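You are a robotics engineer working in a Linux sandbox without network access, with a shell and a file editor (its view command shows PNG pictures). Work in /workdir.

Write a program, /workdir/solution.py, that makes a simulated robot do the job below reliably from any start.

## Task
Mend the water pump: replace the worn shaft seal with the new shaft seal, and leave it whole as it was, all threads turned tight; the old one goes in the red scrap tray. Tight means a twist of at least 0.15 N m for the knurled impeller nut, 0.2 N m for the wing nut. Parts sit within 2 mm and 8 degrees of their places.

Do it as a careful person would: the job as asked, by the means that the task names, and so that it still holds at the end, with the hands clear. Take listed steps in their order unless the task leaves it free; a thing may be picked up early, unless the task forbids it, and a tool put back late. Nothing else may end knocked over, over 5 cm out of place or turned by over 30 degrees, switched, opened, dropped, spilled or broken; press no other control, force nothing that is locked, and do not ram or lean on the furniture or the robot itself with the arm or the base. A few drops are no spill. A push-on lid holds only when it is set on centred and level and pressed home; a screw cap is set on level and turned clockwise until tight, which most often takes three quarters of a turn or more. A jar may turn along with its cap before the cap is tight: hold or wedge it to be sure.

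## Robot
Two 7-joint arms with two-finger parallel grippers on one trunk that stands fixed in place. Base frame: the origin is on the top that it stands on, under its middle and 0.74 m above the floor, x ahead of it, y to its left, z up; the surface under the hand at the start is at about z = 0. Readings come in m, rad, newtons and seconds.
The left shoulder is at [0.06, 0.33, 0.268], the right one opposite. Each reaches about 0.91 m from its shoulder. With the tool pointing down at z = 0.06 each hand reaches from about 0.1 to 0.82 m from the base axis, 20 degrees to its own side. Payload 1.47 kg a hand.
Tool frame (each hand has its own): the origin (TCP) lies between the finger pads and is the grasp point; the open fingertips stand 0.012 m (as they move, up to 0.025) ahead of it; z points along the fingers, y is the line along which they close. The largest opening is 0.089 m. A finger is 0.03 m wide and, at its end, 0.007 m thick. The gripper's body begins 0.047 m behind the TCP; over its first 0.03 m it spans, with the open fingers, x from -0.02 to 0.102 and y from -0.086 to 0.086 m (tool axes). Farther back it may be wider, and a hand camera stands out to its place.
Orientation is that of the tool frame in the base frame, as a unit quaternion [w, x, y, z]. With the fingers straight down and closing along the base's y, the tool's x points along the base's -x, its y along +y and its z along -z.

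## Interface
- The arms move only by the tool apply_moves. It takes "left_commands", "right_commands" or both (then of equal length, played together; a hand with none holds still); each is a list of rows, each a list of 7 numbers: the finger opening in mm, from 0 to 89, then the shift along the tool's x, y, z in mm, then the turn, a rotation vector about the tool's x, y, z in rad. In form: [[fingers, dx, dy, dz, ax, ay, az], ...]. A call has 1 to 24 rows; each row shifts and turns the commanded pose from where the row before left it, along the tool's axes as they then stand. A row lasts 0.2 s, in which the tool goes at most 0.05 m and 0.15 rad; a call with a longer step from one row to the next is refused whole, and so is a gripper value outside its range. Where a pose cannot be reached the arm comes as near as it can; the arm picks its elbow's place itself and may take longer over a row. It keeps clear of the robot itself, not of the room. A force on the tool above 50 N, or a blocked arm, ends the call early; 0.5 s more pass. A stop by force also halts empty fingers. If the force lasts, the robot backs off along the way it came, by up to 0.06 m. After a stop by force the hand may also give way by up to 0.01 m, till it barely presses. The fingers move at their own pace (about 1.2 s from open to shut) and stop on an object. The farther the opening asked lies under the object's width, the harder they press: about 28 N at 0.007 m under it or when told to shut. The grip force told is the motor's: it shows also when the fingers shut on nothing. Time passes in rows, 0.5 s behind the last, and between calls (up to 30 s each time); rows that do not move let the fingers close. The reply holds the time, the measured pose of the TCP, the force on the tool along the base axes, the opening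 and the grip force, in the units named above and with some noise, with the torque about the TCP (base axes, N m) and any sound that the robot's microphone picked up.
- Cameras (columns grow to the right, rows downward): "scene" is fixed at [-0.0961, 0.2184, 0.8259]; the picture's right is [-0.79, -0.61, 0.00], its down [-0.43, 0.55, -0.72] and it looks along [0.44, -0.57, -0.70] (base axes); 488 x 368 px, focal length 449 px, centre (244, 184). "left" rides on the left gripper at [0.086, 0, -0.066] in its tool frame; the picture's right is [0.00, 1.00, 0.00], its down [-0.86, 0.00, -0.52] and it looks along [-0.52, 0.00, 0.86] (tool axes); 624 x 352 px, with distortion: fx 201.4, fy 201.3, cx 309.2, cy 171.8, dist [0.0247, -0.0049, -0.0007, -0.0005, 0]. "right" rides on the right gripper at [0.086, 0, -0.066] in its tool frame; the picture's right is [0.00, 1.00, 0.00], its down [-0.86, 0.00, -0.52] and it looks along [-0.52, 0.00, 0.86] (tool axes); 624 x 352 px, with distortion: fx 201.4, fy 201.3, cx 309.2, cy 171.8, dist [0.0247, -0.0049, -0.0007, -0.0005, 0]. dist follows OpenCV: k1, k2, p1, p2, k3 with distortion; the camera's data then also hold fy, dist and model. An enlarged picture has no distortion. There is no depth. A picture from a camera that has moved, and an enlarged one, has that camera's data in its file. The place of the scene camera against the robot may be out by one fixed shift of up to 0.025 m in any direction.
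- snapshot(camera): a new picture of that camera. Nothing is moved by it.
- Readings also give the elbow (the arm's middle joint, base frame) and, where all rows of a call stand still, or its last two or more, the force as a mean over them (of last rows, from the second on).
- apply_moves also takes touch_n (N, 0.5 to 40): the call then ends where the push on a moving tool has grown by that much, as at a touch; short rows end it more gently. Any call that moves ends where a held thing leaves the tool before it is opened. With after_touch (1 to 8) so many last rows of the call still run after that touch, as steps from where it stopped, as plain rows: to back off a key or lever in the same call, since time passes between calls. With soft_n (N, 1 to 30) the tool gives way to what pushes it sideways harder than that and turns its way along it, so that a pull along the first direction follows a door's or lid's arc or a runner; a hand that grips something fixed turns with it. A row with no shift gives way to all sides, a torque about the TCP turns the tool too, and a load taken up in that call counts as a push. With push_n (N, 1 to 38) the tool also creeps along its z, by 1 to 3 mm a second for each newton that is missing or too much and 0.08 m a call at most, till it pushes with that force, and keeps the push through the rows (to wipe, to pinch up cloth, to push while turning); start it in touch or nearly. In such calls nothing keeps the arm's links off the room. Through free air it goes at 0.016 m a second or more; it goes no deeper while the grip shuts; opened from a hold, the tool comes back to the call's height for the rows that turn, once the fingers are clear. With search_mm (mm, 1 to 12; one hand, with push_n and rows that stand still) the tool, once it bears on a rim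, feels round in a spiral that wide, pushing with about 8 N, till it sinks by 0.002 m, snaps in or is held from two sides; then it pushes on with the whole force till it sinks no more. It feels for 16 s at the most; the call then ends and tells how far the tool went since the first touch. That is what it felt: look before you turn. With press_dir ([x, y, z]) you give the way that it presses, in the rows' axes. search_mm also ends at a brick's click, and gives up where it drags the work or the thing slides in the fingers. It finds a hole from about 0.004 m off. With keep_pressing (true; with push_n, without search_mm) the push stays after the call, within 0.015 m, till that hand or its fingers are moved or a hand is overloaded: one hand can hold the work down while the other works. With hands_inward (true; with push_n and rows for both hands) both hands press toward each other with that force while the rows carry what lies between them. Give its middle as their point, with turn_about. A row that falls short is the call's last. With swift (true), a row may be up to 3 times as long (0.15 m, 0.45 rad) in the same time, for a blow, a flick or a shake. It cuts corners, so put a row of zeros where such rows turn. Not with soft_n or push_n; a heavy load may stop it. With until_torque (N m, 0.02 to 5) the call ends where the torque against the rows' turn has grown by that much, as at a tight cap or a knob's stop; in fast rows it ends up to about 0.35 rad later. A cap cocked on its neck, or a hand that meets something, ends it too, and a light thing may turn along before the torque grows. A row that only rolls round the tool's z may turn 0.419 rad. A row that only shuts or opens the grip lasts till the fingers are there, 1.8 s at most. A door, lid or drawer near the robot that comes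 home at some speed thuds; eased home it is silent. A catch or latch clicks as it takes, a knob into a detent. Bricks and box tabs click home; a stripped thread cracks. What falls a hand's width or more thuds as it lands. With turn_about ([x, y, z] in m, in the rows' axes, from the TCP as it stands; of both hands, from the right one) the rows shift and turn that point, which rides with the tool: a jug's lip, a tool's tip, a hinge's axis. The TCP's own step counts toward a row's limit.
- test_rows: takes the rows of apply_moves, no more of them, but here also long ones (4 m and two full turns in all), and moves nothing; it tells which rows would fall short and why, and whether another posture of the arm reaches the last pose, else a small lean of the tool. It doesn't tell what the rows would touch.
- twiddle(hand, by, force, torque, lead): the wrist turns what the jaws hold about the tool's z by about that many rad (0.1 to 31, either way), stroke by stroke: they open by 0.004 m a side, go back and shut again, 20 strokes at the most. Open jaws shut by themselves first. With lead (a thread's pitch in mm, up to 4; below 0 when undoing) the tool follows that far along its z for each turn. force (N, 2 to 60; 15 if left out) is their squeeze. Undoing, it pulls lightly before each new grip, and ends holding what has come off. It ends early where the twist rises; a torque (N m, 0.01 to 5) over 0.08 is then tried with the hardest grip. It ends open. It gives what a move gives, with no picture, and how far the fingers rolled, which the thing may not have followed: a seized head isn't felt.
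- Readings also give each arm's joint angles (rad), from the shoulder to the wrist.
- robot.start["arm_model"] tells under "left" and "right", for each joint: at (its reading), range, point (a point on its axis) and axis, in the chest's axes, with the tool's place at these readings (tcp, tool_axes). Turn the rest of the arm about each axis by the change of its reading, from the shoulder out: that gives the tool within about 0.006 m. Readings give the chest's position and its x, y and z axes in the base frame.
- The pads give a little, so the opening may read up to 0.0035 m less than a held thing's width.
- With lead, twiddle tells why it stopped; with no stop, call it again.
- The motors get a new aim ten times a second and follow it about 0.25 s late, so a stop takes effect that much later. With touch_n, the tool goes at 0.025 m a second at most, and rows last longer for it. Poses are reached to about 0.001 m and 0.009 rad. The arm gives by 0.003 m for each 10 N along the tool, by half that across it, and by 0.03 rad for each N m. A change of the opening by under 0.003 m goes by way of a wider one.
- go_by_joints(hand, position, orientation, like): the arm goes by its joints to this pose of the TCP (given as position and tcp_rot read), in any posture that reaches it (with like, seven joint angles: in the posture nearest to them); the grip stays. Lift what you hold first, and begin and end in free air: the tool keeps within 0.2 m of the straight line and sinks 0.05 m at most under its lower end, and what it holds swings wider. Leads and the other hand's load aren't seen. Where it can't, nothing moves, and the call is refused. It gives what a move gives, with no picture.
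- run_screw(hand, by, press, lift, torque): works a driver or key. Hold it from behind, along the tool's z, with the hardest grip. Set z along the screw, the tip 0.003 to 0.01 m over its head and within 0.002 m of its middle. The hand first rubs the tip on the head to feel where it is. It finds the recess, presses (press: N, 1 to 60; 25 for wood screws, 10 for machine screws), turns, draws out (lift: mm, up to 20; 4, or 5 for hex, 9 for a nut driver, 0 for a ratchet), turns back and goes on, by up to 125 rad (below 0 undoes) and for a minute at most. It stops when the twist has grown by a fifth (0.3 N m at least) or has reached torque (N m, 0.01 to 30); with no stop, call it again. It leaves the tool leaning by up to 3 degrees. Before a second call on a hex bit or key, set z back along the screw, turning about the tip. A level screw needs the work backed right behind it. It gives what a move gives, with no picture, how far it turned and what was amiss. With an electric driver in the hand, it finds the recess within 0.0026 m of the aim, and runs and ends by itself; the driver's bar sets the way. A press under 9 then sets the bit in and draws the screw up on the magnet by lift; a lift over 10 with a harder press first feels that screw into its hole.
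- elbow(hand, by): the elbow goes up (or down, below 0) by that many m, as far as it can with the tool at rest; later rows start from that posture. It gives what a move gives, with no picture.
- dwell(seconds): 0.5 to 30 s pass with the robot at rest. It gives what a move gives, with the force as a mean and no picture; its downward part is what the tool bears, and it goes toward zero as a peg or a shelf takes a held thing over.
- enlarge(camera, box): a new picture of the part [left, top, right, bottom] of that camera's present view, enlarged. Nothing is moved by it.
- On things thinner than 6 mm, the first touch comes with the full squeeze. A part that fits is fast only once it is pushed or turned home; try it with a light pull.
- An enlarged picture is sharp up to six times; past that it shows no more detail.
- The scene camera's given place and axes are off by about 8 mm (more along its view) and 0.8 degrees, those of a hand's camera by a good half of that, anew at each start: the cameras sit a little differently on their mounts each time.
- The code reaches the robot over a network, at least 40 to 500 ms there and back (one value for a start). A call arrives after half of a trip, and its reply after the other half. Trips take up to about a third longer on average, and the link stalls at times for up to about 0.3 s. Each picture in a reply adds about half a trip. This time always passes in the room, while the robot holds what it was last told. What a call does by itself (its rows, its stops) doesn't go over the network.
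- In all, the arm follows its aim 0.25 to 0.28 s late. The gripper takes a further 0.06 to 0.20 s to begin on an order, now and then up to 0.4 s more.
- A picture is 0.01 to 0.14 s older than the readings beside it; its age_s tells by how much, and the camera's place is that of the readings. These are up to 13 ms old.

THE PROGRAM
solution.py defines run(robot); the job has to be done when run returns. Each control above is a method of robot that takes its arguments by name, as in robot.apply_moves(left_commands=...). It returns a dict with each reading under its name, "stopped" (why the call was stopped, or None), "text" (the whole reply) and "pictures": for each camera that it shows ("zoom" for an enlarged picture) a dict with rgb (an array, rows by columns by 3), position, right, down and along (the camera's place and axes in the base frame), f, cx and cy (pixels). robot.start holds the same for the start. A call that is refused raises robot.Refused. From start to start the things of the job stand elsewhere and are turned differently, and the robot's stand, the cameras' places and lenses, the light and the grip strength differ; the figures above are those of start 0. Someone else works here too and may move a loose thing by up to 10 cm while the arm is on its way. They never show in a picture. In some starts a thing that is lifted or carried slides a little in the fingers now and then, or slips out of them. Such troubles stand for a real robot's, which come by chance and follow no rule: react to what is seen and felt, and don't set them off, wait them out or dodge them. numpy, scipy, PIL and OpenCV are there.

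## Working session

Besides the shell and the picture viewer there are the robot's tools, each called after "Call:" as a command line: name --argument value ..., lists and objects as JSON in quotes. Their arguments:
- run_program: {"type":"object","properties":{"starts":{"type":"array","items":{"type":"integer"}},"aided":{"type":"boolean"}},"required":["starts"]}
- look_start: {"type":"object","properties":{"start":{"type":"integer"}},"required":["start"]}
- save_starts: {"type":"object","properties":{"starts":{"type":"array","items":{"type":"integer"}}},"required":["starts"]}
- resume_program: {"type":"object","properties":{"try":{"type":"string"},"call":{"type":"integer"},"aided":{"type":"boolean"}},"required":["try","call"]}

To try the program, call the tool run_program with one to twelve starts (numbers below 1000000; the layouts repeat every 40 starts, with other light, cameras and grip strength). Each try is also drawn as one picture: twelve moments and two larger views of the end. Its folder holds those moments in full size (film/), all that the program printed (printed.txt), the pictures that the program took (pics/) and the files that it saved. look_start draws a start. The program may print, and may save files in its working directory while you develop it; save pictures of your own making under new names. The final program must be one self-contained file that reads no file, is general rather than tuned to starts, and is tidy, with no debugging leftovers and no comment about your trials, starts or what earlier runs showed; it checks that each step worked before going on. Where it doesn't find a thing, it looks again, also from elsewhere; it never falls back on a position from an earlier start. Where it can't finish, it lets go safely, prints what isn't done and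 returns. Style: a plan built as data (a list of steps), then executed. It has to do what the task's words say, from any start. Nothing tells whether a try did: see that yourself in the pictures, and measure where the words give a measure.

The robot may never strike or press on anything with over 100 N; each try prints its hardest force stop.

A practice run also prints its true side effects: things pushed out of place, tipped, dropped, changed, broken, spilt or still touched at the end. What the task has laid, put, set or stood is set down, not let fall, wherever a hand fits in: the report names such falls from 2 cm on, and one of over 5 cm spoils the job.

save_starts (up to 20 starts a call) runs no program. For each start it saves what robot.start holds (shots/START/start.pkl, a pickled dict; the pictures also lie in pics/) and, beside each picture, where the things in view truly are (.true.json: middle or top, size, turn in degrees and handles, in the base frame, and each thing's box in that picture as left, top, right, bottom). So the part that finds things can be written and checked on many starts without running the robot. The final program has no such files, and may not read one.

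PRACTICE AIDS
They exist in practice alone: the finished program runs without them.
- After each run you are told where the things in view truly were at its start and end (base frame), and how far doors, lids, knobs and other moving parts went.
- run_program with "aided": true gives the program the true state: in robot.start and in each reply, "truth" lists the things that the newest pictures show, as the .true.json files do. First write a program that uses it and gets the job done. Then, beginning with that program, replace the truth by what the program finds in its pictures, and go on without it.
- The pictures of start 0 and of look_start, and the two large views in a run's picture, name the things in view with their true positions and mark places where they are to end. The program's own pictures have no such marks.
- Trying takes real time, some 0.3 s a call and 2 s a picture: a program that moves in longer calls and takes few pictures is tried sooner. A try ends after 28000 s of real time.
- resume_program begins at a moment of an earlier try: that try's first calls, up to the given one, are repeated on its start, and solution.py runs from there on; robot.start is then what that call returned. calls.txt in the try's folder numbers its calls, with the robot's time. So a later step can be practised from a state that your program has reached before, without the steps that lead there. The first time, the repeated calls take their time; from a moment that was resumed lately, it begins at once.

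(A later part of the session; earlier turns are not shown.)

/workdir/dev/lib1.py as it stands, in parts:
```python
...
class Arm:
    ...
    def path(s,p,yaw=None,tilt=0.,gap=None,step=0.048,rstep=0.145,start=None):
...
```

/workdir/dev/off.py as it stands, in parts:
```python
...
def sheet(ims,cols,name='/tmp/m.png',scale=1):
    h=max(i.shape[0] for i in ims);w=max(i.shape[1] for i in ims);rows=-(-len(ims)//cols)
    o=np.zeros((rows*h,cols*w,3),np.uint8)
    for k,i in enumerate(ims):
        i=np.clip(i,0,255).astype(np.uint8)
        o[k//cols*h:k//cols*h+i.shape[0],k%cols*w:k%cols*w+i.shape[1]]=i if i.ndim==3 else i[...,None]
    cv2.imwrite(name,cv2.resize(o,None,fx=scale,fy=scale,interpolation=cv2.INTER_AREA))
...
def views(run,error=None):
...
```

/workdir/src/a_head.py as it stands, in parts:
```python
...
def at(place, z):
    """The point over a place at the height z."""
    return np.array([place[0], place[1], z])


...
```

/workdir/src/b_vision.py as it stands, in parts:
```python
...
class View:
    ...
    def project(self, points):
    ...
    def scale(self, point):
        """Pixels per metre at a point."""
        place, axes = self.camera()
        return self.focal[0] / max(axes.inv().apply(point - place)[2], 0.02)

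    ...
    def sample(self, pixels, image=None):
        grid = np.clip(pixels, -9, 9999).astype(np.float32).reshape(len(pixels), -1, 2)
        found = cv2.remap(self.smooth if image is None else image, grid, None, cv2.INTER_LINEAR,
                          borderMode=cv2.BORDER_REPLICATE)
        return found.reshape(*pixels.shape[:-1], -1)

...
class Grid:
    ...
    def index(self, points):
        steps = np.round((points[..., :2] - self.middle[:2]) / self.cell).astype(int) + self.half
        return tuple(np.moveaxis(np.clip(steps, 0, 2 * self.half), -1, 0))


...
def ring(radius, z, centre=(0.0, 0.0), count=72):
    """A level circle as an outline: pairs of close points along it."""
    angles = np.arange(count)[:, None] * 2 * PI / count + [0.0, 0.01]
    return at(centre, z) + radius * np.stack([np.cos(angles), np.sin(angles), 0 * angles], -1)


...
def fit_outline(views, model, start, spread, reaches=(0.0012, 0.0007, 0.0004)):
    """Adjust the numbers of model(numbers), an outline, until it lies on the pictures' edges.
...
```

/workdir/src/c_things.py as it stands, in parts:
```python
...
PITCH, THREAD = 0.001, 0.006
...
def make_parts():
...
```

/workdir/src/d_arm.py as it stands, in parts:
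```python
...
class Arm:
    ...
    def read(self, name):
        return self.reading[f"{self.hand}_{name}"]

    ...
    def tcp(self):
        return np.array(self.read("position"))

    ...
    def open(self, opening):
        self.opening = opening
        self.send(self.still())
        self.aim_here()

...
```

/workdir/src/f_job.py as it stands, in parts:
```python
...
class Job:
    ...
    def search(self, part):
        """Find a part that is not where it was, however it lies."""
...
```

Call:
run_program --starts '[13,36,21,23,24,25]' --aided true

```text
start 13: the program ran to its end; ended at 1995 s after 594 calls; force stops 0; side effects: none; picture: runs/023_start13/film.png
truly, at the start (base frame, m): new shaft seal middle [0.158, -0.249, 0.006], turned 39.0 degrees; brass impeller middle [0.253, -0.12, 0.096], turned -90.0 degrees; pump cover middle [0.253, -0.12, 0.116], turned -90.0 degrees; knurled impeller nut middle [0.253, -0.12, 0.11], turned -90.0 degrees; wing nut middle [0.253, -0.058, 0.12], turned -90.0 degrees; wing nut middle [0.253, -0.182, 0.12], turned -90.0 degrees; red scrap tray top [0.226, -0.382, 0.004], turned -13.0 degrees; creased slot liner middle [0.337, -0.542, 0.039], turned -90.0 degrees; creased slot liner middle [0.291, -0.542, 0.039], turned -90.0 degrees; creased slot liner middle [0.245, -0.542, 0.039], turned -90.0 degrees; water pump body middle [0.258, -0.12, 0.06], turned -90.0 degrees; creased slot liner middle [0.199, -0.542, 0.039], turned -90.0 degrees; creased slot liner middle [0.337, -0.598, 0.039], turned -90.0 degrees; creased slot liner middle [0.291, -0.598, 0.039], turned -90.0 degrees; creased slot liner middle [0.245, -0.598, 0.039], turned -90.0 degrees; scrap tray middle [0.226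, -0.382, 0.016], turned -13.0 degrees
truly, at the end (base frame, m): new shaft seal middle [0.158, -0.249, 0.006], turned 39.0 degrees; brass impeller middle [0.253, -0.12, 0.096], turned -90.0 degrees; pump cover middle [0.253, -0.059, 0.101], turned -92.0 degrees; knurled impeller nut middle [0.253, -0.12, 0.11], turned -90.0 degrees; wing nut middle [0.322, -0.256, 0.01], turned 53.0 degrees; wing nut middle [0.315, 0.014, 0.01], turned -113.0 degrees; red scrap tray top [0.226, -0.382, 0.004], turned -13.0 degrees; seal card middle [0.213, -0.29, 0.002], turned -90.0 degrees; scrap tray middle [0.226, -0.382, 0.016], turned -13.0 degrees; water pump body middle [0.257, -0.12, 0.06], turned -90.0 degrees; leaflet middle [0.542, -0.203, 0.133], turned -81.0 degrees; creased slot liner middle [0.291, -0.542, 0.039], turned -90.0 degrees; creased slot liner middle [0.245, -0.542, 0.039], turned -90.0 degrees; creased slot liner middle [0.337, -0.542, 0.039], turned -90.0 degrees; creased slot liner middle [0.199, -0.542, 0.039], turned -90.0 degrees; liner rack middle [0.268, -0.57, 0.015], turned -90.0 degrees
Trouble: the first wing nut has left the fingers.
Trouble: the second wing nut has left the fingers.
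Trouble: stopped in row 8 (right hand): the held thing left the tool; the commanded pose is now the measured one.
Trouble: there is no room to take the cover.
Trouble: the cover is not to be seen.
Trouble: the cover is not to be seen.
Trouble: the cover is not to be seen.
Trouble: there is no room to take the cover.
Not done: take off the cover; take off the knurled nut; take off the impeller; put the worn seal in the red tray; fit the new seal; fit the impeller; screw the knurled nut on tight; fit the cover; screw the first wing nut on tight; screw the second wing nut on tight; take the hand clear.

start 36: the program ran to its end; ended at 222 s after 121 calls; force stops 0; side effects: pm wing0 is still touched; picture: runs/023_start36/film.png
truly, at the start (base frame, m): new shaft seal middle [0.297, -0.1, 0.006], turned -80.0 degrees; brass impeller middle [0.203, -0.07, 0.096], turned -90.0 degrees; pump cover middle [0.203, -0.07, 0.116], turned -90.0 degrees; knurled impeller nut middle [0.203, -0.07, 0.11], turned -90.0 degrees; wing nut middle [0.203, -0.008, 0.12], turned -90.0 degrees; wing nut middle [0.203, -0.132, 0.12], turned -90.0 degrees; red scrap tray top [0.259, -0.211, 0.004], turned -93.0 degrees; leaflet middle [0.468, 0.037, 0.133], turned -85.0 degrees; creased slot liner middle [0.287, -0.492, 0.039], turned -90.0 degrees; water pump body middle [0.208, -0.07, 0.06], turned -90.0 degrees; scrap tray middle [0.259, -0.211, 0.016], turned -93.0 degrees; creased slot liner middle [0.241, -0.492, 0.039], turned -90.0 degrees; creased slot liner middle [0.195, -0.492, 0.039], turned -90.0 degrees; creased slot liner middle [0.287, -0.548, 0.039], turned -90.0 degrees; creased slot liner middle [0.241, -0.548, 0.039], turned -90.0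 degrees; seal card middle [0.163, -0.24, 0.002], turned -90.0 degrees
truly, at the end (base frame, m): new shaft seal middle [0.297, -0.1, 0.006], turned -80.0 degrees; pump cover middle [0.203, -0.07, 0.116], turned -90.0 degrees; knurled impeller nut middle [0.203, -0.07, 0.11], turned -90.0 degrees; wing nut middle [0.166, 0.063, 0.576], turned 102.0 degrees; wing nut middle [0.203, -0.132, 0.12], turned -90.0 degrees; red scrap tray top [0.259, -0.211, 0.004], turned -93.0 degrees; three-eared end shield middle [0.297, 0.385, 0.014], turned -90.0 degrees; small wound stator middle [0.183, 0.415, 0.019], turned -90.0 degrees; leaflet middle [0.576, 0.57, 0.133], turned -90.0 degrees; ventilator frame middle [0.243, 0.57, 0.033], turned -90.0 degrees
Trouble: a pose is out of reach.
Trouble: a pose is out of reach.
Trouble: a pose is out of reach.
Trouble: a pose is out of reach.
Trouble: a pose is out of reach.
Trouble: a pose is out of reach.
Trouble: a pose is out of reach.
Trouble: a pose is out of reach.
Trouble: a pose is out of reach.
Trouble: a pose is out of reach.
Trouble: a pose is out of reach.
Trouble: a pose is out of reach.
Not done: take off the first wing nut; take off the second wing nut; take off the cover; take off the knurled nut; take off the impeller; put the worn seal in the red tray; fit the new seal; fit the impeller; screw the knurled nut on tight; fit the cover; screw the first wing nut on tight; screw the second wing nut on tight; take the hand clear.

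start 21: the program ran to its end; ended at 1522 s after 678 calls; force stops 0; side effects: none; picture: runs/023_start21/film.png
truly, at the start (base frame, m): new shaft seal middle [0.288, -0.2, 0.006], turned -22.0 degrees; brass impeller middle [0.253, -0.12, 0.096], turned -90.0 degrees; pump cover middle [0.253, -0.12, 0.116], turned -90.0 degrees; knurled impeller nut middle [0.253, -0.12, 0.11], turned -90.0 degrees; wing nut middle [0.253, -0.058, 0.12], turned -90.0 degrees; wing nut middle [0.253, -0.182, 0.12], turned -90.0 degrees; red scrap tray top [0.308, -0.285, 0.004], turned 13.0 degrees; water pump body middle [0.258, -0.12, 0.06], turned -90.0 degrees; creased slot liner middle [0.337, -0.542, 0.039], turned -90.0 degrees; creased slot liner middle [0.291, -0.542, 0.039], turned -90.0 degrees; scrap tray middle [0.308, -0.285, 0.016], turned 13.0 degrees; creased slot liner middle [0.245, -0.542, 0.039], turned -90.0 degrees; leaflet middle [0.555, 0.018, 0.133], turned -86.0 degrees; creased slot liner middle [0.199, -0.542, 0.039], turned -90.0 degrees; creased slot liner middle [0.337, -0.598, 0.039], turned -90.0 degrees; seal card middle [0.213, -0.29, 0.002], turned -90.0 degrees
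truly, at the end (base frame, m): new shaft seal middle [0.253, -0.12, 0.082], turned 29.0 degrees; brass impeller middle [0.253, -0.12, 0.096], turned -151.0 degrees; pump cover middle [0.327, 0.117, 0.02], turned -31.0 degrees; knurled impeller nut middle [0.253, -0.12, 0.11], turned -69.0 degrees; wing nut middle [0.16, 0.024, 0.01], turned -146.0 degrees; wing nut middle [0.248, 0.004, 0.01], turned -62.0 degrees; worn shaft seal middle [0.31, -0.286, 0.01], turned -78.0 degrees; red scrap tray top [0.308, -0.285, 0.004], turned 13.0 degrees; water pump body middle [0.257, -0.12, 0.06], turned -90.0 degrees; scrap tray middle [0.308, -0.285, 0.016], turned 13.0 degrees; seal card middle [0.213, -0.29, 0.002], turned -90.0 degrees; leaflet middle [0.555, 0.018, 0.133], turned -86.0 degrees; ventilator frame middle [0.293, 0.52, 0.033], turned -90.0 degrees; fuse cover middle [0.238, 0.275, 0.015], turned -90.0 degrees; small wound stator middle [0.233, 0.365, 0.019], turned -90.0 degrees; three-eared end shield middle [0.347, 0.335, 0.014], turned -90.0 degrees
Trouble: stopped in row 8 (right hand): the arm was blocked (arm near the robot's body); the commanded pose is now the measured one.
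Trouble: the second wing nut has left the fingers.
Trouble: the knurled nut has left the fingers.
Trouble: stopped in row 11 (right hand): the held thing left the tool; the commanded pose is now the measured one.
Trouble: the knurled nut has not caught its thread.
Trouble: the knurled nut has not caught its thread.
Trouble: the knurled nut has not caught its thread.
Trouble: the knurled nut does not get tight.
Trouble: the knurled nut does not get tight.
Trouble: the knurled nut does not get tight.
Not done: screw the knurled nut on tight; fit the cover; screw the first wing nut on tight; screw the second wing nut on tight; take the hand clear.

start 23: the program ran to its end; ended at 1546 s after 688 calls; force stops 0; side effects: none; picture: runs/023_start23/film.png
truly, at the start (base frame, m): new shaft seal middle [0.214, -0.362, 0.006], turned 12.0 degrees; brass impeller middle [0.253, -0.12, 0.096], turned -90.0 degrees; pump cover middle [0.253, -0.12, 0.116], turned -90.0 degrees; knurled impeller nut middle [0.253, -0.12, 0.11], turned -90.0 degrees; wing nut middle [0.253, -0.058, 0.12], turned -90.0 degrees; wing nut middle [0.253, -0.182, 0.12], turned -90.0 degrees; red scrap tray top [0.32, -0.296, 0.004], turned 38.0 degrees; creased slot liner middle [0.337, -0.542, 0.039], turned -90.0 degrees; creased slot liner middle [0.291, -0.542, 0.039], turned -90.0 degrees; leaflet middle [0.568, -0.097, 0.133], turned -77.0 degrees; creased slot liner middle [0.337, -0.598, 0.039], turned -90.0 degrees; creased slot liner middle [0.291, -0.598, 0.039], turned -90.0 degrees; water pump body middle [0.258, -0.12, 0.06], turned -90.0 degrees; creased slot liner middle [0.245, -0.542, 0.039], turned -90.0 degrees; liner rack middle [0.268, -0.57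, 0.015], turned -90.0 degrees; scrap tray middle [0.32, -0.296, 0.016], turned 38.0 degrees
truly, at the end (base frame, m): new shaft seal middle [0.253, -0.12, 0.082], turned -163.0 degrees; brass impeller middle [0.253, -0.12, 0.096], turned -162.0 degrees; pump cover middle [0.247, 0.106, 0.02], turned -23.0 degrees; knurled impeller nut middle [0.252, -0.12, 0.11], turned 27.0 degrees; wing nut middle [0.354, 0.017, 0.01], turned 125.0 degrees; wing nut middle [0.179, -0.03, 0.01], turned -96.0 degrees; worn shaft seal middle [0.321, -0.293, 0.01], turned -156.0 degrees; red scrap tray top [0.32, -0.296, 0.004], turned 38.0 degrees; water pump body middle [0.257, -0.12, 0.06], turned -90.0 degrees; seal card middle [0.213, -0.29, 0.002], turned -90.0 degrees; scrap tray middle [0.32, -0.296, 0.016], turned 38.0 degrees; leaflet middle [0.568, -0.097, 0.133], turned -77.0 degrees; ventilator frame middle [0.293, 0.52, 0.033], turned -90.0 degrees; fuse cover middle [0.238, 0.275, 0.015], turned -90.0 degrees; small wound stator middle [0.233, 0.365, 0.019], turned -90.0 degrees; three-eared end shield middle [0.347, 0.335, 0.014], turned -90.0 degrees
Trouble: the first wing nut has left the fingers.
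Trouble: the second wing nut has left the fingers.
Trouble: the knurled nut has left the fingers.
Trouble: the new seal has left the fingers.
Trouble: the knurled nut has not caught its thread.
Trouble: the knurled nut has not caught its thread.
Trouble: the knurled nut does not get tight.
Trouble: the knurled nut does not get tight.
Trouble: the knurled nut does not get tight.
Trouble: the knurled nut does not get tight.
Not done: screw the knurled nut on tight; fit the cover; screw the first wing nut on tight; screw the second wing nut on tight; take the hand clear.

start 24: the program ran to its end; ended at 1367 s after 612 calls; force stops 0; side effects: none; picture: runs/023_start24/film.png
truly, at the start (base frame, m): new shaft seal middle [0.224, 0.05, 0.006], turned -116.0 degrees; pump cover middle [0.203, -0.07, 0.116], turned -90.0 degrees; knurled impeller nut middle [0.203, -0.07, 0.11], turned -90.0 degrees; wing nut middle [0.203, -0.008, 0.12], turned -90.0 degrees; wing nut middle [0.203, -0.132, 0.12], turned -90.0 degrees; red scrap tray top [0.278, -0.27, 0.004], turned -90.0 degrees; leaflet middle [0.517, -0.159, 0.133], turned -96.0 degrees; scrap tray middle [0.278, -0.27, 0.016], turned -90.0 degrees; creased slot liner middle [0.287, -0.492, 0.039], turned -90.0 degrees; creased slot liner middle [0.241, -0.492, 0.039], turned -90.0 degrees; water pump body middle [0.208, -0.07, 0.06], turned -90.0 degrees; creased slot liner middle [0.195, -0.492, 0.039], turned -90.0 degrees; seal card middle [0.163, -0.24, 0.002], turned -90.0 degrees; creased slot liner middle [0.287, -0.548, 0.039], turned -90.0 degrees; creased slot liner middle [0.241, -0.548, 0.039], turned -90.0 degrees
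truly, at the end (base frame, m): brass impeller middle [0.203, -0.07, 0.096], turned -87.0 degrees; pump cover middle [0.203, -0.07, 0.116], turned -90.0 degrees; knurled impeller nut middle [0.203, -0.07, 0.11], turned 124.0 degrees; wing nut middle [0.203, -0.008, 0.12], turned 94.0 degrees; wing nut middle [0.203, -0.132, 0.12], turned -96.0 degrees; worn shaft seal middle [0.279, -0.268, 0.01], turned -136.0 degrees; red scrap tray top [0.278, -0.27, 0.004], turned -90.0 degrees; water pump body middle [0.207, -0.07, 0.06], turned -90.0 degrees; seal card middle [0.163, -0.24, 0.002], turned -90.0 degrees; scrap tray middle [0.278, -0.27, 0.016], turned -90.0 degrees; leaflet middle [0.517, -0.159, 0.133], turned -96.0 degrees; three-eared end shield middle [0.297, 0.385, 0.014], turned -90.0 degrees; ventilator frame middle [0.243, 0.57, 0.033], turned -90.0 degrees; leaflet middle [0.576, 0.57, 0.133], turned -90.0 degrees; creased slot liner middle [0.195, -0.492, 0.039], turned -90.0 degrees; creased slot liner middle [0.241, -0.492, 0.039], turned -90.0 degrees
Trouble: the first wing nut has left the fingers.
Trouble: the second wing nut has left the fingers.
Trouble: the knurled nut has left the fingers.
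Trouble: the worn seal has left the fingers.
Trouble: the new seal has left the fingers.
The new seal is in, the pump is closed and tight, and the worn seal lies in the red tray.

start 25: the program ran to its end; ended at 1513 s after 730 calls; force stops 0; side effects: none; picture: runs/023_start25/film.png
truly, at the start (base frame, m): new shaft seal middle [0.343, -0.161, 0.006], turned 101.0 degrees; pump cover middle [0.253, -0.12, 0.116], turned -90.0 degrees; knurled impeller nut middle [0.253, -0.12, 0.11], turned -90.0 degrees; wing nut middle [0.253, -0.058, 0.12], turned -90.0 degrees; wing nut middle [0.253, -0.182, 0.12], turned -90.0 degrees; red scrap tray top [0.3, -0.333, 0.004], turned -175.0 degrees; leaflet middle [0.543, -0.045, 0.133], turned -80.0 degrees; water pump body middle [0.258, -0.12, 0.06], turned -90.0 degrees; creased slot liner middle [0.337, -0.542, 0.039], turned -90.0 degrees; creased slot liner middle [0.291, -0.542, 0.039], turned -90.0 degrees; creased slot liner middle [0.245, -0.542, 0.039], turned -90.0 degrees; creased slot liner middle [0.337, -0.598, 0.039], turned -90.0 degrees; creased slot liner middle [0.291, -0.598, 0.039], turned -90.0 degrees; creased slot liner middle [0.199, -0.542, 0.039], turned -90.0 degrees; creased slot liner middle [0.245, -0.598, 0.039], turned -90.0 degrees; scrap tray middle [0.3, -0.333, 0.016], turned -175.0 degrees
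truly, at the end (base frame, m): new shaft seal middle [0.253, -0.12, 0.082], turned 55.0 degrees; brass impeller middle [0.253, -0.12, 0.096], turned 24.0 degrees; pump cover middle [0.196, 0.101, 0.02], turned -18.0 degrees; knurled impeller nut middle [0.253, -0.12, 0.11], turned 61.0 degrees; wing nut middle [0.33, 0.003, 0.01], turned 81.0 degrees; wing nut middle [0.319, -0.2, 0.006], turned 73.0 degrees; worn shaft seal middle [0.301, -0.333, 0.01], turned 28.0 degrees; red scrap tray top [0.3, -0.333, 0.004], turned -175.0 degrees; water pump body middle [0.258, -0.12, 0.06], turned -90.0 degrees; seal card middle [0.209, -0.29, 0.002], turned -90.0 degrees; scrap tray middle [0.3, -0.333, 0.016], turned -175.0 degrees; leaflet middle [0.543, -0.045, 0.133], turned -80.0 degrees; ventilator frame middle [0.293, 0.52, 0.033], turned -90.0 degrees; fuse cover middle [0.238, 0.275, 0.015], turned -90.0 degrees; small wound stator middle [0.233, 0.365, 0.019], turned -90.0 degrees; three-eared end shield middle [0.347, 0.335, 0.014], turned -90.0 degrees
Trouble: the first wing nut has left the fingers.
Trouble: the second wing nut has left the fingers.
Trouble: the knurled nut has left the fingers.
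Trouble: the worn seal has left the fingers.
Trouble: the fingers did not get the new seal.
Trouble: a pose is out of reach.
Trouble: a pose is out of reach.
Trouble: a pose is out of reach.
Trouble: the knurled nut has not caught its thread.
Trouble: the knurled nut has not caught its thread.
Trouble: the knurled nut has not caught its thread.
Trouble: the knurled nut does not get tight.
Trouble: the knurled nut does not get tight.
Trouble: the knurled nut does not get tight.
Not done: screw the knurled nut on tight; fit the cover; screw the first wing nut on tight; screw the second wing nut on tight; take the hand clear.
```

```bash
cd /workdir; awk '/> park first/{f=1} f{print; n++} n>34{exit}' runs/023_start36/log.txt | cut -c1-260
```

```text
(no output)
```

```bash
cd /workdir; for s in 21 23 24 25; do echo == $s; grep -E "INJECT|poses|< search|TROUBLE|< spot.*knurl|< hold.*" runs/023_start$s/log.txt | grep -E -A1 "knurl|poses" | grep -v "^--" | sed 's/  */ /g' | cut -c1-200 | grep -i "knurl" | head -14; done
```

```text
== 21
 363.2 < spot knurled nut near [252.9, -120.2, 104.0] True [252.9, -120.2, 104.0] yaw 0.0 TRUE [253.0, -120.0, 110.0] foot 104 yaw -90.0 tilt 0 tint 0.06 match [0.94 0.75] pic 20
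 461.3 INJECT knurled nut S([344.0, -0.0, 44.7] y-37 t-63)
 474.6 < spot knurled nut near [364.7, -4.8, 0.0] False [343.1, -0.0, 0.0] yaw 47.6 TRUE [364.0, -1.0, 11.0] foot -2 yaw 40.0 tilt 90 pic 22
 478.8 < spot knurled nut near [364.7, -2.4, 0.0] False [343.1, -0.0, 0.0] yaw 47.6 TRUE [364.0, -1.0, 11.0] foot -2 yaw 40.0 tilt 90 pic 24
 485.0 < spot knurled nut near [363.1, -0.8, 0.0] False [343.1, -0.0, 0.0] yaw 47.6 TRUE [364.0, -1.0, 11.0] foot -2 yaw 40.0 tilt 90 pic 26
 538.7 < spot knurled nut near [343.8, 0.0, 0.0] True [341.9, 1.3, 0.0] yaw 46.6 TRUE [342.0, 1.0, 6.0] foot 0 yaw 134.0 tilt 180 tint 0.06 match [0.99 0.99] pic 27
 772.0 < spot knurled nut near [341.9, 1.3, 0.0] True [342.3, 1.3, 0.0] yaw 46.6 TRUE [342.0, 1.0, 6.0] foot 0 yaw 134.0 tilt 180 tint -0.01 match [0.99 0.99] pic 45
 798.8 !! TROUBLE the knurled nut has not caught its thread
 813.7 < spot knurled nut near [344.3, 0.4, 0.0] True [343.9, -0.5, 0.0] yaw 74.9 TRUE [344.0, 0.0, 6.0] foot 0 yaw 162.0 tilt 180 tint 0.03 match [0.99 0.99] pic 47
 815.7 < spot knurled nut near [343.9, -0.5, 0.0] True [344.0, -0.5, 0.0] yaw 74.9 TRUE [344.0, 0.0, 6.0] foot 0 yaw 162.0 tilt 180 tint 0.03 match [0.99 0.99] pic 48
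 841.5 !! TROUBLE the knurled nut has not caught its thread
 860.5 < spot knurled nut near [88.0, -102.9, 0.0] True [88.7, -103.5, 0.0] yaw 80.1 TRUE [88.0, -103.0, 6.0] foot 0 yaw 166.0 tilt 180 tint 0.03 match [0.99 0.99] pic 50
 867.5 < spot knurled nut near [88.7, -103.5, 0.0] True [88.2, -103.0, 0.0] yaw 80.1 TRUE [88.0, -103.0, 6.0] foot 0 yaw 166.0 tilt 180 tint 0.03 match [0.99 0.99] pic 51
 897.1 !! TROUBLE the knurled nut has not caught its thread
== 23
 348.4 < spot knurled nut near [253.0, -120.1, 104.0] True [252.9, -119.9, 104.0] yaw 0.0 TRUE [253.0, -120.0, 110.0] foot 104 yaw -90.0 tilt 0 tint -0.03 match [0.94 0.78] pic 21
 435.9 INJECT knurled nut S([372.0, -204.1, 44.1] y79 t-63)
 448.0 < spot knurled nut near [373.6, -207.9, 0.0] True [373.7, -208.0, 0.0] yaw 163.7 TRUE [373.0, -208.0, 6.0] foot 0 yaw -19.0 tilt 180 tint -0.04 match [0.99 0.99] pic 23
 657.9 < spot knurled nut near [373.7, -208.0, 0.0] True [372.9, -208.2, 0.0] yaw 163.7 TRUE [373.0, -208.0, 6.0] foot 0 yaw -19.0 tilt 180 tint -0.05 match [0.99 0.99] pic 42
 684.4 !! TROUBLE the knurled nut has not caught its thread
 697.6 < spot knurled nut near [371.0, -202.8, 0.0] True [370.9, -202.5, 0.0] yaw 164.2 tint -0.06 match [0.99 0.99] pic 44
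 702.8 < spot knurled nut near [370.9, -202.5, 0.0] True [371.4, -201.8, 0.0] yaw 164.2 tint -0.02 match [0.99 0.99] pic 45
 733.4 !! TROUBLE the knurled nut has not caught its thread
 751.3 < spot knurled nut near [89.0, -104.0, 0.0] True [88.0, -104.3, 0.0] yaw 353.8 tint -0.06 match [0.99 0.99] pic 47
 757.8 < spot knurled nut near [88.0, -104.3, 0.0] True [87.9, -104.3, 0.0] yaw 353.8 tint -0.06 match [0.98 0.99] pic 48
 964.2 !! TROUBLE the knurled nut does not get tight
 975.8 < spot knurled nut near [253.0, -120.1, 104.0] True [253.5, -119.4, 104.0] yaw 353.8 TRUE [253.0, -119.0, 110.0] foot 104 yaw 130.0 tilt 180 tint -0.02 match [0.87 0.98] pic 50
1157.0 !! TROUBLE the knurled nut does not get tight
1168.6 < spot knurled nut near [253.0, -120.1, 104.0] True [253.5, -120.4, 104.0] yaw 0.0 TRUE [253.0, -120.0, 110.0] foot 104 yaw -144.0 tilt 180 tint -0.02 match [0.88 0.98] pic 51
== 24
 373.5 < spot knurled nut near [202.8, -69.9, 104.0] True [202.7, -70.0, 104.0] yaw 0.0 TRUE [203.0, -70.0, 110.0] foot 104 yaw -90.0 tilt 0 tint 0.02 match [0.93 0.77] pic 21
 474.4 INJECT knurled nut S([168.0, 75.8, 42.9] y204 t-63)
 491.6 < spot knurled nut near [135.5, 59.1, 0.0] True [135.5, 59.2, 0.0] yaw 274.9 TRUE [136.0, 59.0, 6.0] foot 0 yaw 110.0 tilt 0 tint 0.01 match [0.99 0.97] pic 23
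 868.7 < spot knurled nut near [135.5, 59.2, 0.0] True [135.9, 59.4, 0.0] yaw 274.9 TRUE [136.0, 59.0, 6.0] foot 0 yaw 110.0 tilt 0 tint 0.04 match [0.96 0.89] pic 48
1004.0 < spot knurled nut near [202.8, -69.9, 104.0] True [202.8, -70.1, 104.0] yaw 197.5 TRUE [203.0, -70.0, 110.0] foot 104 yaw 123.0 tilt 0 tint 0.00 match [0.95 0.81] pic 50
== 25
 322.7 < spot knurled nut near [252.9, -119.8, 104.0] True [253.3, -120.1, 104.0] yaw 0.0 TRUE [253.0, -120.0, 110.0] foot 104 yaw -90.0 tilt 0 tint -0.05 match [0.92 0.75] pic 21
 419.2 INJECT knurled nut S([160.1, -7.9, 36.3] y-56 t-63)
 438.0 < spot knurled nut near [172.8, -15.6, 0.0] False [160.0, -8.4, 0.0] yaw 28.0 TRUE [172.0, -17.0, 11.0] foot -4 yaw -148.0 tilt 90 pic 23
 441.7 < spot knurled nut near [172.8, -18.8, 0.0] False [160.0, -8.4, 0.0] yaw 28.0 TRUE [172.0, -17.0, 11.0] foot -4 yaw -148.0 tilt 90 pic 25
 447.4 < spot knurled nut near [172.8, -15.6, 0.0] False [160.0, -8.4, 0.0] yaw 28.0 TRUE [172.0, -17.0, 11.0] foot -4 yaw -148.0 tilt 90 pic 27
 447.4 < spot knurled nut near [252.9, -119.8, 110.0] False [160.0, -8.4, 0.0] yaw 28.0 pic 28
 447.4 < spot knurled nut near [252.9, -119.8, 104.0] False [160.0, -8.4, 0.0] yaw 28.0 pic 29
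 487.9 < spot knurled nut near [159.4, -8.0, 0.0] True [154.1, -3.0, 0.0] yaw 39.2 TRUE [154.0, -3.0, 6.0] foot 0 yaw 167.0 tilt 180 tint 0.09 match [0.73 0.97] pic 30
 787.8 < spot knurled nut near [154.1, -3.0, 0.0] True [153.9, -3.0, 0.0] yaw 39.2 TRUE [154.0, -3.0, 6.0] foot 0 yaw 167.0 tilt 180 tint -0.04 match [0.98 0.99] pic 55
 813.3 !! TROUBLE the knurled nut has not caught its thread
 827.8 < spot knurled nut near [160.4, -7.9, 0.0] True [160.7, -8.4, 0.0] yaw 66.7 TRUE [161.0, -8.0, 6.0] foot 0 yaw -164.0 tilt 180 tint -0.00 match [0.98 0.99] pic 57
 829.5 < spot knurled nut near [160.7, -8.4, 0.0] True [160.3, -8.5, 0.0] yaw 66.7 TRUE [161.0, -8.0, 6.0] foot 0 yaw -164.0 tilt 180 tint -0.00 match [0.98 0.99] pic 58
 854.4 !! TROUBLE the knurled nut has not caught its thread
 870.0 < spot knurled nut near [275.4, 24.4, 0.0] True [276.3, 24.1, 0.0] yaw 110.0 TRUE [276.0, 24.0, 6.0] foot 0 yaw -116.0 tilt 180 tint -0.05 match [0.98 0.98] pic 60
```

```bash
cd /workdir/dev; cat > t20.py <<'E'
exec(open('/workdir/dev/off.py').read())
import re
rows={}
for run in ['023_start21','023_start23','023_start24','023_start25','021_start0','021_start4']:
    try: M,V=views(run)
    except Exception: continue
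    for l in open(f'/workdir/runs/{run}/log.txt'):
        m=re.search(r'< spot (knurled nut|new seal|worn seal) near .*? True \[(.*?)\].*tilt (\d+).*pic (\d+)',l)
        if m and int(m[3]) in (0,180):
            p=np.array(eval(m[2]))/1e3; v=V[int(m[4])]
            if p[2]>0.001 or v.tcp[2]>.1: continue
            u=v.project(p+[0,0,.008]).astype(int); s=int(v.scale(p)*.018)
            im=cv2.copyMakeBorder(v.rgb[...,::-1],200,200,200,200,0)[u[1]+200-s:u[1]+200+s,u[0]+200-s:u[0]+200+s]
            rows.setdefault((m[1],int(m[3])),{})[run]=cv2.resize(im,(250,250),interpolation=cv2.INTER_CUBIC)
ims=[]
for k in sorted(rows):
    l=list(rows[k].values())[:4]; print(k,list(rows[k])[:4]); ims+=l+[np.zeros((250,250,3))]*(4-len(l))
sheet(ims,4)
E
python3 t20.py
```

```text
('knurled nut', 0) ['023_start24', '021_start0', '021_start4']
('knurled nut', 180) ['023_start21', '023_start23', '023_start25']
('new seal', 0) ['023_start23', '023_start24', '023_start25', '021_start0']
('new seal', 180) ['023_start21', '023_start23', '023_start24']
('worn seal', 0) ['023_start21', '023_start23']
('worn seal', 180) ['023_start24', '023_start25']
```

View /tmp/m.png

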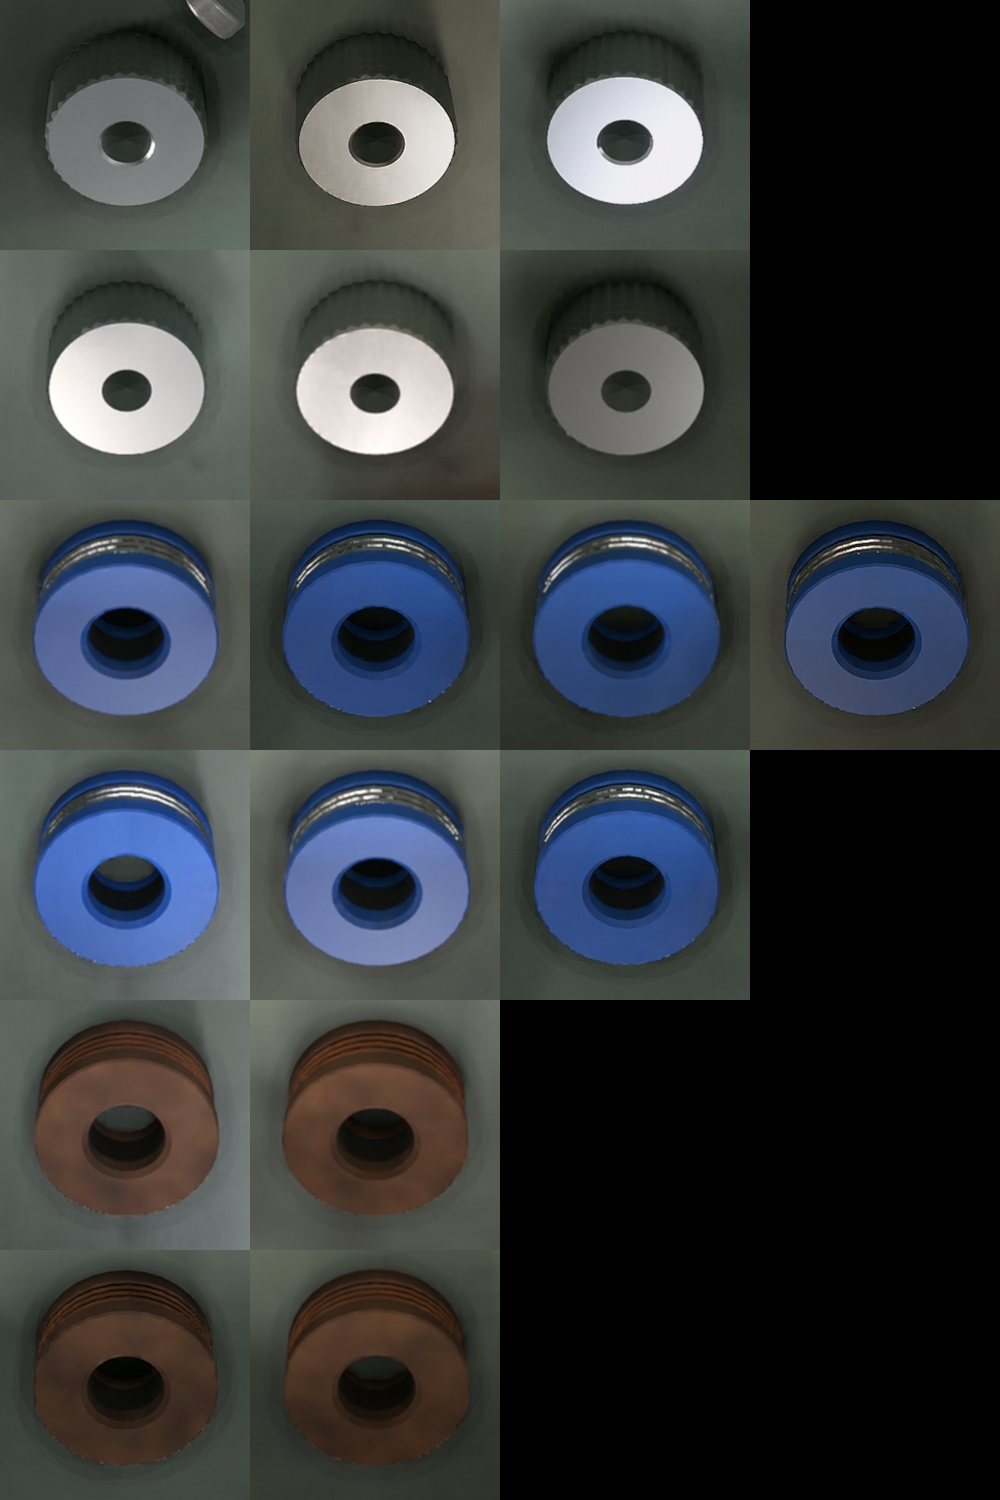

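```bash
cd /workdir
cd dev; cat > t21.py <<'E'
exec(open('/workdir/dev/off.py').read())
import re,os
P=make_parts()['knurled nut']
def bore(v,foot):
    radii=np.arange(.0026,.0046,.00005)
    top=foot+[0,0,.012]
    x=fit_outline([v],lambda x:ring(x[2],0.0,count=72)+at(x,top[2]),[*foot[:2],.0106],[.001,.001,.0005],(.0005,.0003))
    pts=np.stack([ring(r*x[2]/.0106,0.0)[:,0] for r in radii])+at(x,top[2])
    prof=np.sqrt(v.sample(v.project(pts)).mean(-1)+8)
    d=np.abs(prof-np.median(prof[-6:],0))
    frac=d/np.maximum(d[:6].mean(0),1e-3)
    first=radii[len(radii)-1-np.argmax(frac[::-1]>.5,0)]
    y=fit_outline([v],lambda y:ring(y[2],0.0,count=72)+at(y,top[2]),[*x[:2],.0034],[.0005,.0005,.0005],(.0006,.0004))
    return x[2]*1e3,np.median(first)*1e3,y[2]/x[2]*10.6
out=[]
for run in sorted(glob.glob('/workdir/runs/02[13]_start*')):
    V=None
    for l in open(run+'/log.txt'):
        m=re.search(r'< spot (knurled nut) near .*? True \[(.*?)\].*tilt (\d+).*pic (\d+)',l)
        if m and int(m[3]) in (0,180):
            if V is None: M,V=views(os.path.basename(run))
            p=np.array(eval(m[2]))/1e3; v=V[int(m[4])]
            out.append((p[2]>.05,v.tcp[2]>.2,int(m[3]),*bore(v,p)))
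out=np.array(out)
for k in sorted({tuple(o[:3]) for o in out}):
    o=out[(out[:,:3]==k).all(1)]; print(k,len(o),'min',o[:,3:].min(0),'med',np.median(o[:,3:],0),'max',o[:,3:].max(0))
E
python3 t21.py; cd ..; grep -n "TROUBLE" runs/023_start36/log.txt | head -2; awk '/> park/{f=1} f{print; n++} n>24{exit}' runs/023_start36/log.txt | cut -c1-300
```

```text
(np.float64(0.0), np.float64(0.0), np.float64(0.0)) 25 min [10.43  3.35  3.39] med [10.47  3.65  3.46] max [10.52  3.7   3.79]
(np.float64(0.0), np.float64(0.0), np.float64(180.0)) 15 min [10.45  3.3   3.29] med [10.49  3.3   3.32] max [10.51  3.35  3.35]
(np.float64(0.0), np.float64(1.0), np.float64(0.0)) 3 min [10.48  3.5   3.51] med [10.49  3.55  3.56] max [10.51  3.55  3.6 ]
(np.float64(0.0), np.float64(1.0), np.float64(180.0)) 1 min [10.52  3.2   3.16] med [10.52  3.2   3.16] max [10.52  3.2   3.16]
(np.float64(1.0), np.float64(0.0), np.float64(0.0)) 27 min [10.41  3.4   3.35] med [10.46  3.65  3.52] max [10.75  3.75  3.8 ]
(np.float64(1.0), np.float64(0.0), np.float64(180.0)) 7 min [10.46  3.3   3.33] med [10.52  3.35  3.37] max [10.59  3.35  3.38]
105: 176.1   !! TROUBLE a pose is out of reach
110: 179.9   !! TROUBLE a pose is out of reach
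```

```bash
cd /workdir/dev; python3 - <<'E'
s=open('t21.py').read()
i=s.index('def bore'); j=s.index('out=[]')
s=s[:i]+'''def bore(v,foot):
    top=foot+[0,0,.012]
    x=fit_outline([v],lambda x:ring(x[2],0.0,count=72)+at(x,top[2]),[*foot[:2],.0105],[.001,.001,.0005],(.0005,.0003))
    g=lambda r: np.log(v.sample(v.project(ring(r*x[2]/.0105,0.0)[:,0]+at(x,top[2])),v.rgb).mean(-1)+8)
    face=g(.0042); deep=np.abs(g(.0029)-face).mean()
    return [np.abs(g(r)-face).mean()/deep for r in (.0034,.00345,.0035,.00355,.0036)]
'''+s[j:]
s=s.replace("print(k,len(o)","print(*map(int,k),len(o)")
open('t21.py','w').write(s)
E
python3 t21.py; cd ..; sed -n 84,112p runs/023_start36/log.txt | cut -c1-330
```

```text
0 0 0 25 min [0.57 0.53 0.49 0.46 0.4 ] med [0.66 0.62 0.61 0.56 0.5 ] max [0.76 0.76 0.76 0.73 0.69]
0 0 180 15 min [0.16 0.1  0.05 0.01 0.01] med [0.21 0.12 0.06 0.02 0.01] max [0.28 0.19 0.12 0.08 0.05]
0 1 0 3 min [0.59 0.52 0.46 0.4  0.35] med [0.64 0.57 0.51 0.44 0.38] max [0.71 0.65 0.59 0.51 0.44]
0 1 180 1 min [0.18 0.13 0.09 0.06 0.04] med [0.18 0.13 0.09 0.06 0.04] max [0.18 0.13 0.09 0.06 0.04]
1 0 0 27 min [0.45 0.36 0.29 0.24 0.22] med [0.64 0.61 0.58 0.56 0.55] max [0.74 0.73 0.72 0.71 0.69]
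1 0 180 7 min [0.29 0.17 0.09 0.04 0.01] med [0.32 0.19 0.1  0.05 0.02] max [0.41 0.25 0.13 0.06 0.02]
 141.9      #63 apply 2  p [202.5, -7.7, 151.1] y-23 l0.2 F [-0.4, -0.8, -0.1] T 0.01 w3.2 g25 J3 0.7 J7 1.3 
 144.5      #64 apply 8 push_=3 p [203.4, -8.1, 151.5] y157 l0.3 F [2.9, -1.0, -3.9] T 0.0 w3.2 g26 J3 0.2 J7 -1.6 
 144.5   < turn 3.136 False turns 5.57
 148.1      #65 apply 9  p [202.7, -8.3, 152.6] y-24 l0.4 F [0.3, 0.2, -0.5] T 0.0 w42.9 g0 J3 0.7 J7 1.3 
 150.0      #66 apply 2  p [203.0, -7.9, 150.8] y-23 l0.3 F [-0.4, 0.6, 0.0] T -0.01 w3.4 g25 J3 0.7 J7 1.3 
 152.6      #67 apply 8 push_=3 p [203.4, -7.9, 152.6] y156 l0.2 F [-0.1, 0.0, 1.2] T 0.01 w3.4 g26 J3 0.2 J7 -1.6 
 152.6   < turn 3.130 False turns 6.00
 152.6   > comes_off 4
 153.9      #68 apply 3 push_=4 p [203.4, -7.5, 157.4] y156 l0.2 F [1.1, 0.4, -0.2] T 0.02 w3.4 g26 J3 0.2 J7 -1.6 
 153.9   < comes_off True
 153.9  > lift first wing nut 0.009
 155.3     #69 apply 3 touch=14 p [203.3, -7.7, 166.2] y156 l0.2 F [-1.0, -0.3, 0.0] T -0.01 w3.4 g25 J3 0.2 J7 -1.6 
 155.3  < best_stance S([143.9, 68.0, 35.5] y78 t0)
 155.3     test right hand would fall short: row 11, 12 (row 11: the arm would meet the other arm; short by 0.087 m and 0.0 rad; another posture of the arm reaches the last pose)
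 155.3  < best_stance S([143.9, 68.0, 38.0] y-22 t-57)
 155.3  > travel S([143.9, 68.0, 38.0] y-22 t-57)
 159.0     #70 apply 9  p [204.2, -6.8, 589.7] y156 l0.1 F [-0.3, -0.6, 0.7] T -0.01 w3.4 g25 J3 0.2 J7 -1.6 
 164.6     #71 apply 24  p [157.7, 56.5, 589.0] y8 l47.4 F [0.3, 0.5, -0.4] T 0.01 w3.4 g25 J3 0.9 J7 0.9 
 166.8     #72 apply 5  p [145.2, 68.5, 589.8] y-22 l57.3 F [-0.1, 0.0, -0.3] T 0.0 w3.4 g25 J3 1.5 J7 1.3 
 172.2     #73 apply 18  p [143.4, 67.2, 102.9] y-22 l57.3 F [0.4, 0.3, 0.2] T -0.02 w3.4 g25 J3 3.0 J7 2.6 right hand out of reach, approached as far as the arm can: row 16 (row 16: the arm would meet the robot's body; short by 0.032 m and 0.0 rad)
 176.1     #74 apply 15  p [146.1, 69.4, 590.1] y-22 l57.2 F [0.6, -0.5, -0.1] T 0.01 w3.4 g25 J3 2.5 J7 1.5 
 176.1   !! TROUBLE a pose is out of reach
 176.1  > recover
 177.0     #75 apply 1  p [146.2, 69.4, 589.7] y-22 l57.3 F [0.0, 0.2, -0.7] T -0.01 w3.4 g25 J3 2.5 J7 1.5 
 178.6     #76 apply 8 touch=9 p [144.9, 69.2, 602.3] y-22 l57.3 F [0.0, -0.2, -0.3] T 0.0 w3.4 g25 J3 2.4 J7 1.5 right hand out of reach, approached as far as the arm can: row 4 (row 4: the arm would meet the robot's body; short by 0.004 m and 0.0 rad)
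 179.9     #77 apply 3  p [146.2, 69.4, 590.1] y-22 l57.3 F [-0.6, 0.1, 0.0] T -0.03 w3.4 g25 J3 2.4 J7 1.5 
 179.9   !! TROUBLE a pose is out of reach
 179.9  > recover
 180.9     #78 apply 1  p [146.3, 69.5, 590.0] y-22 l57.3 F [0.4, 0.2, -0.6] T -0.02 w3.4 g25 J3 2.4 J7 1.5 
```

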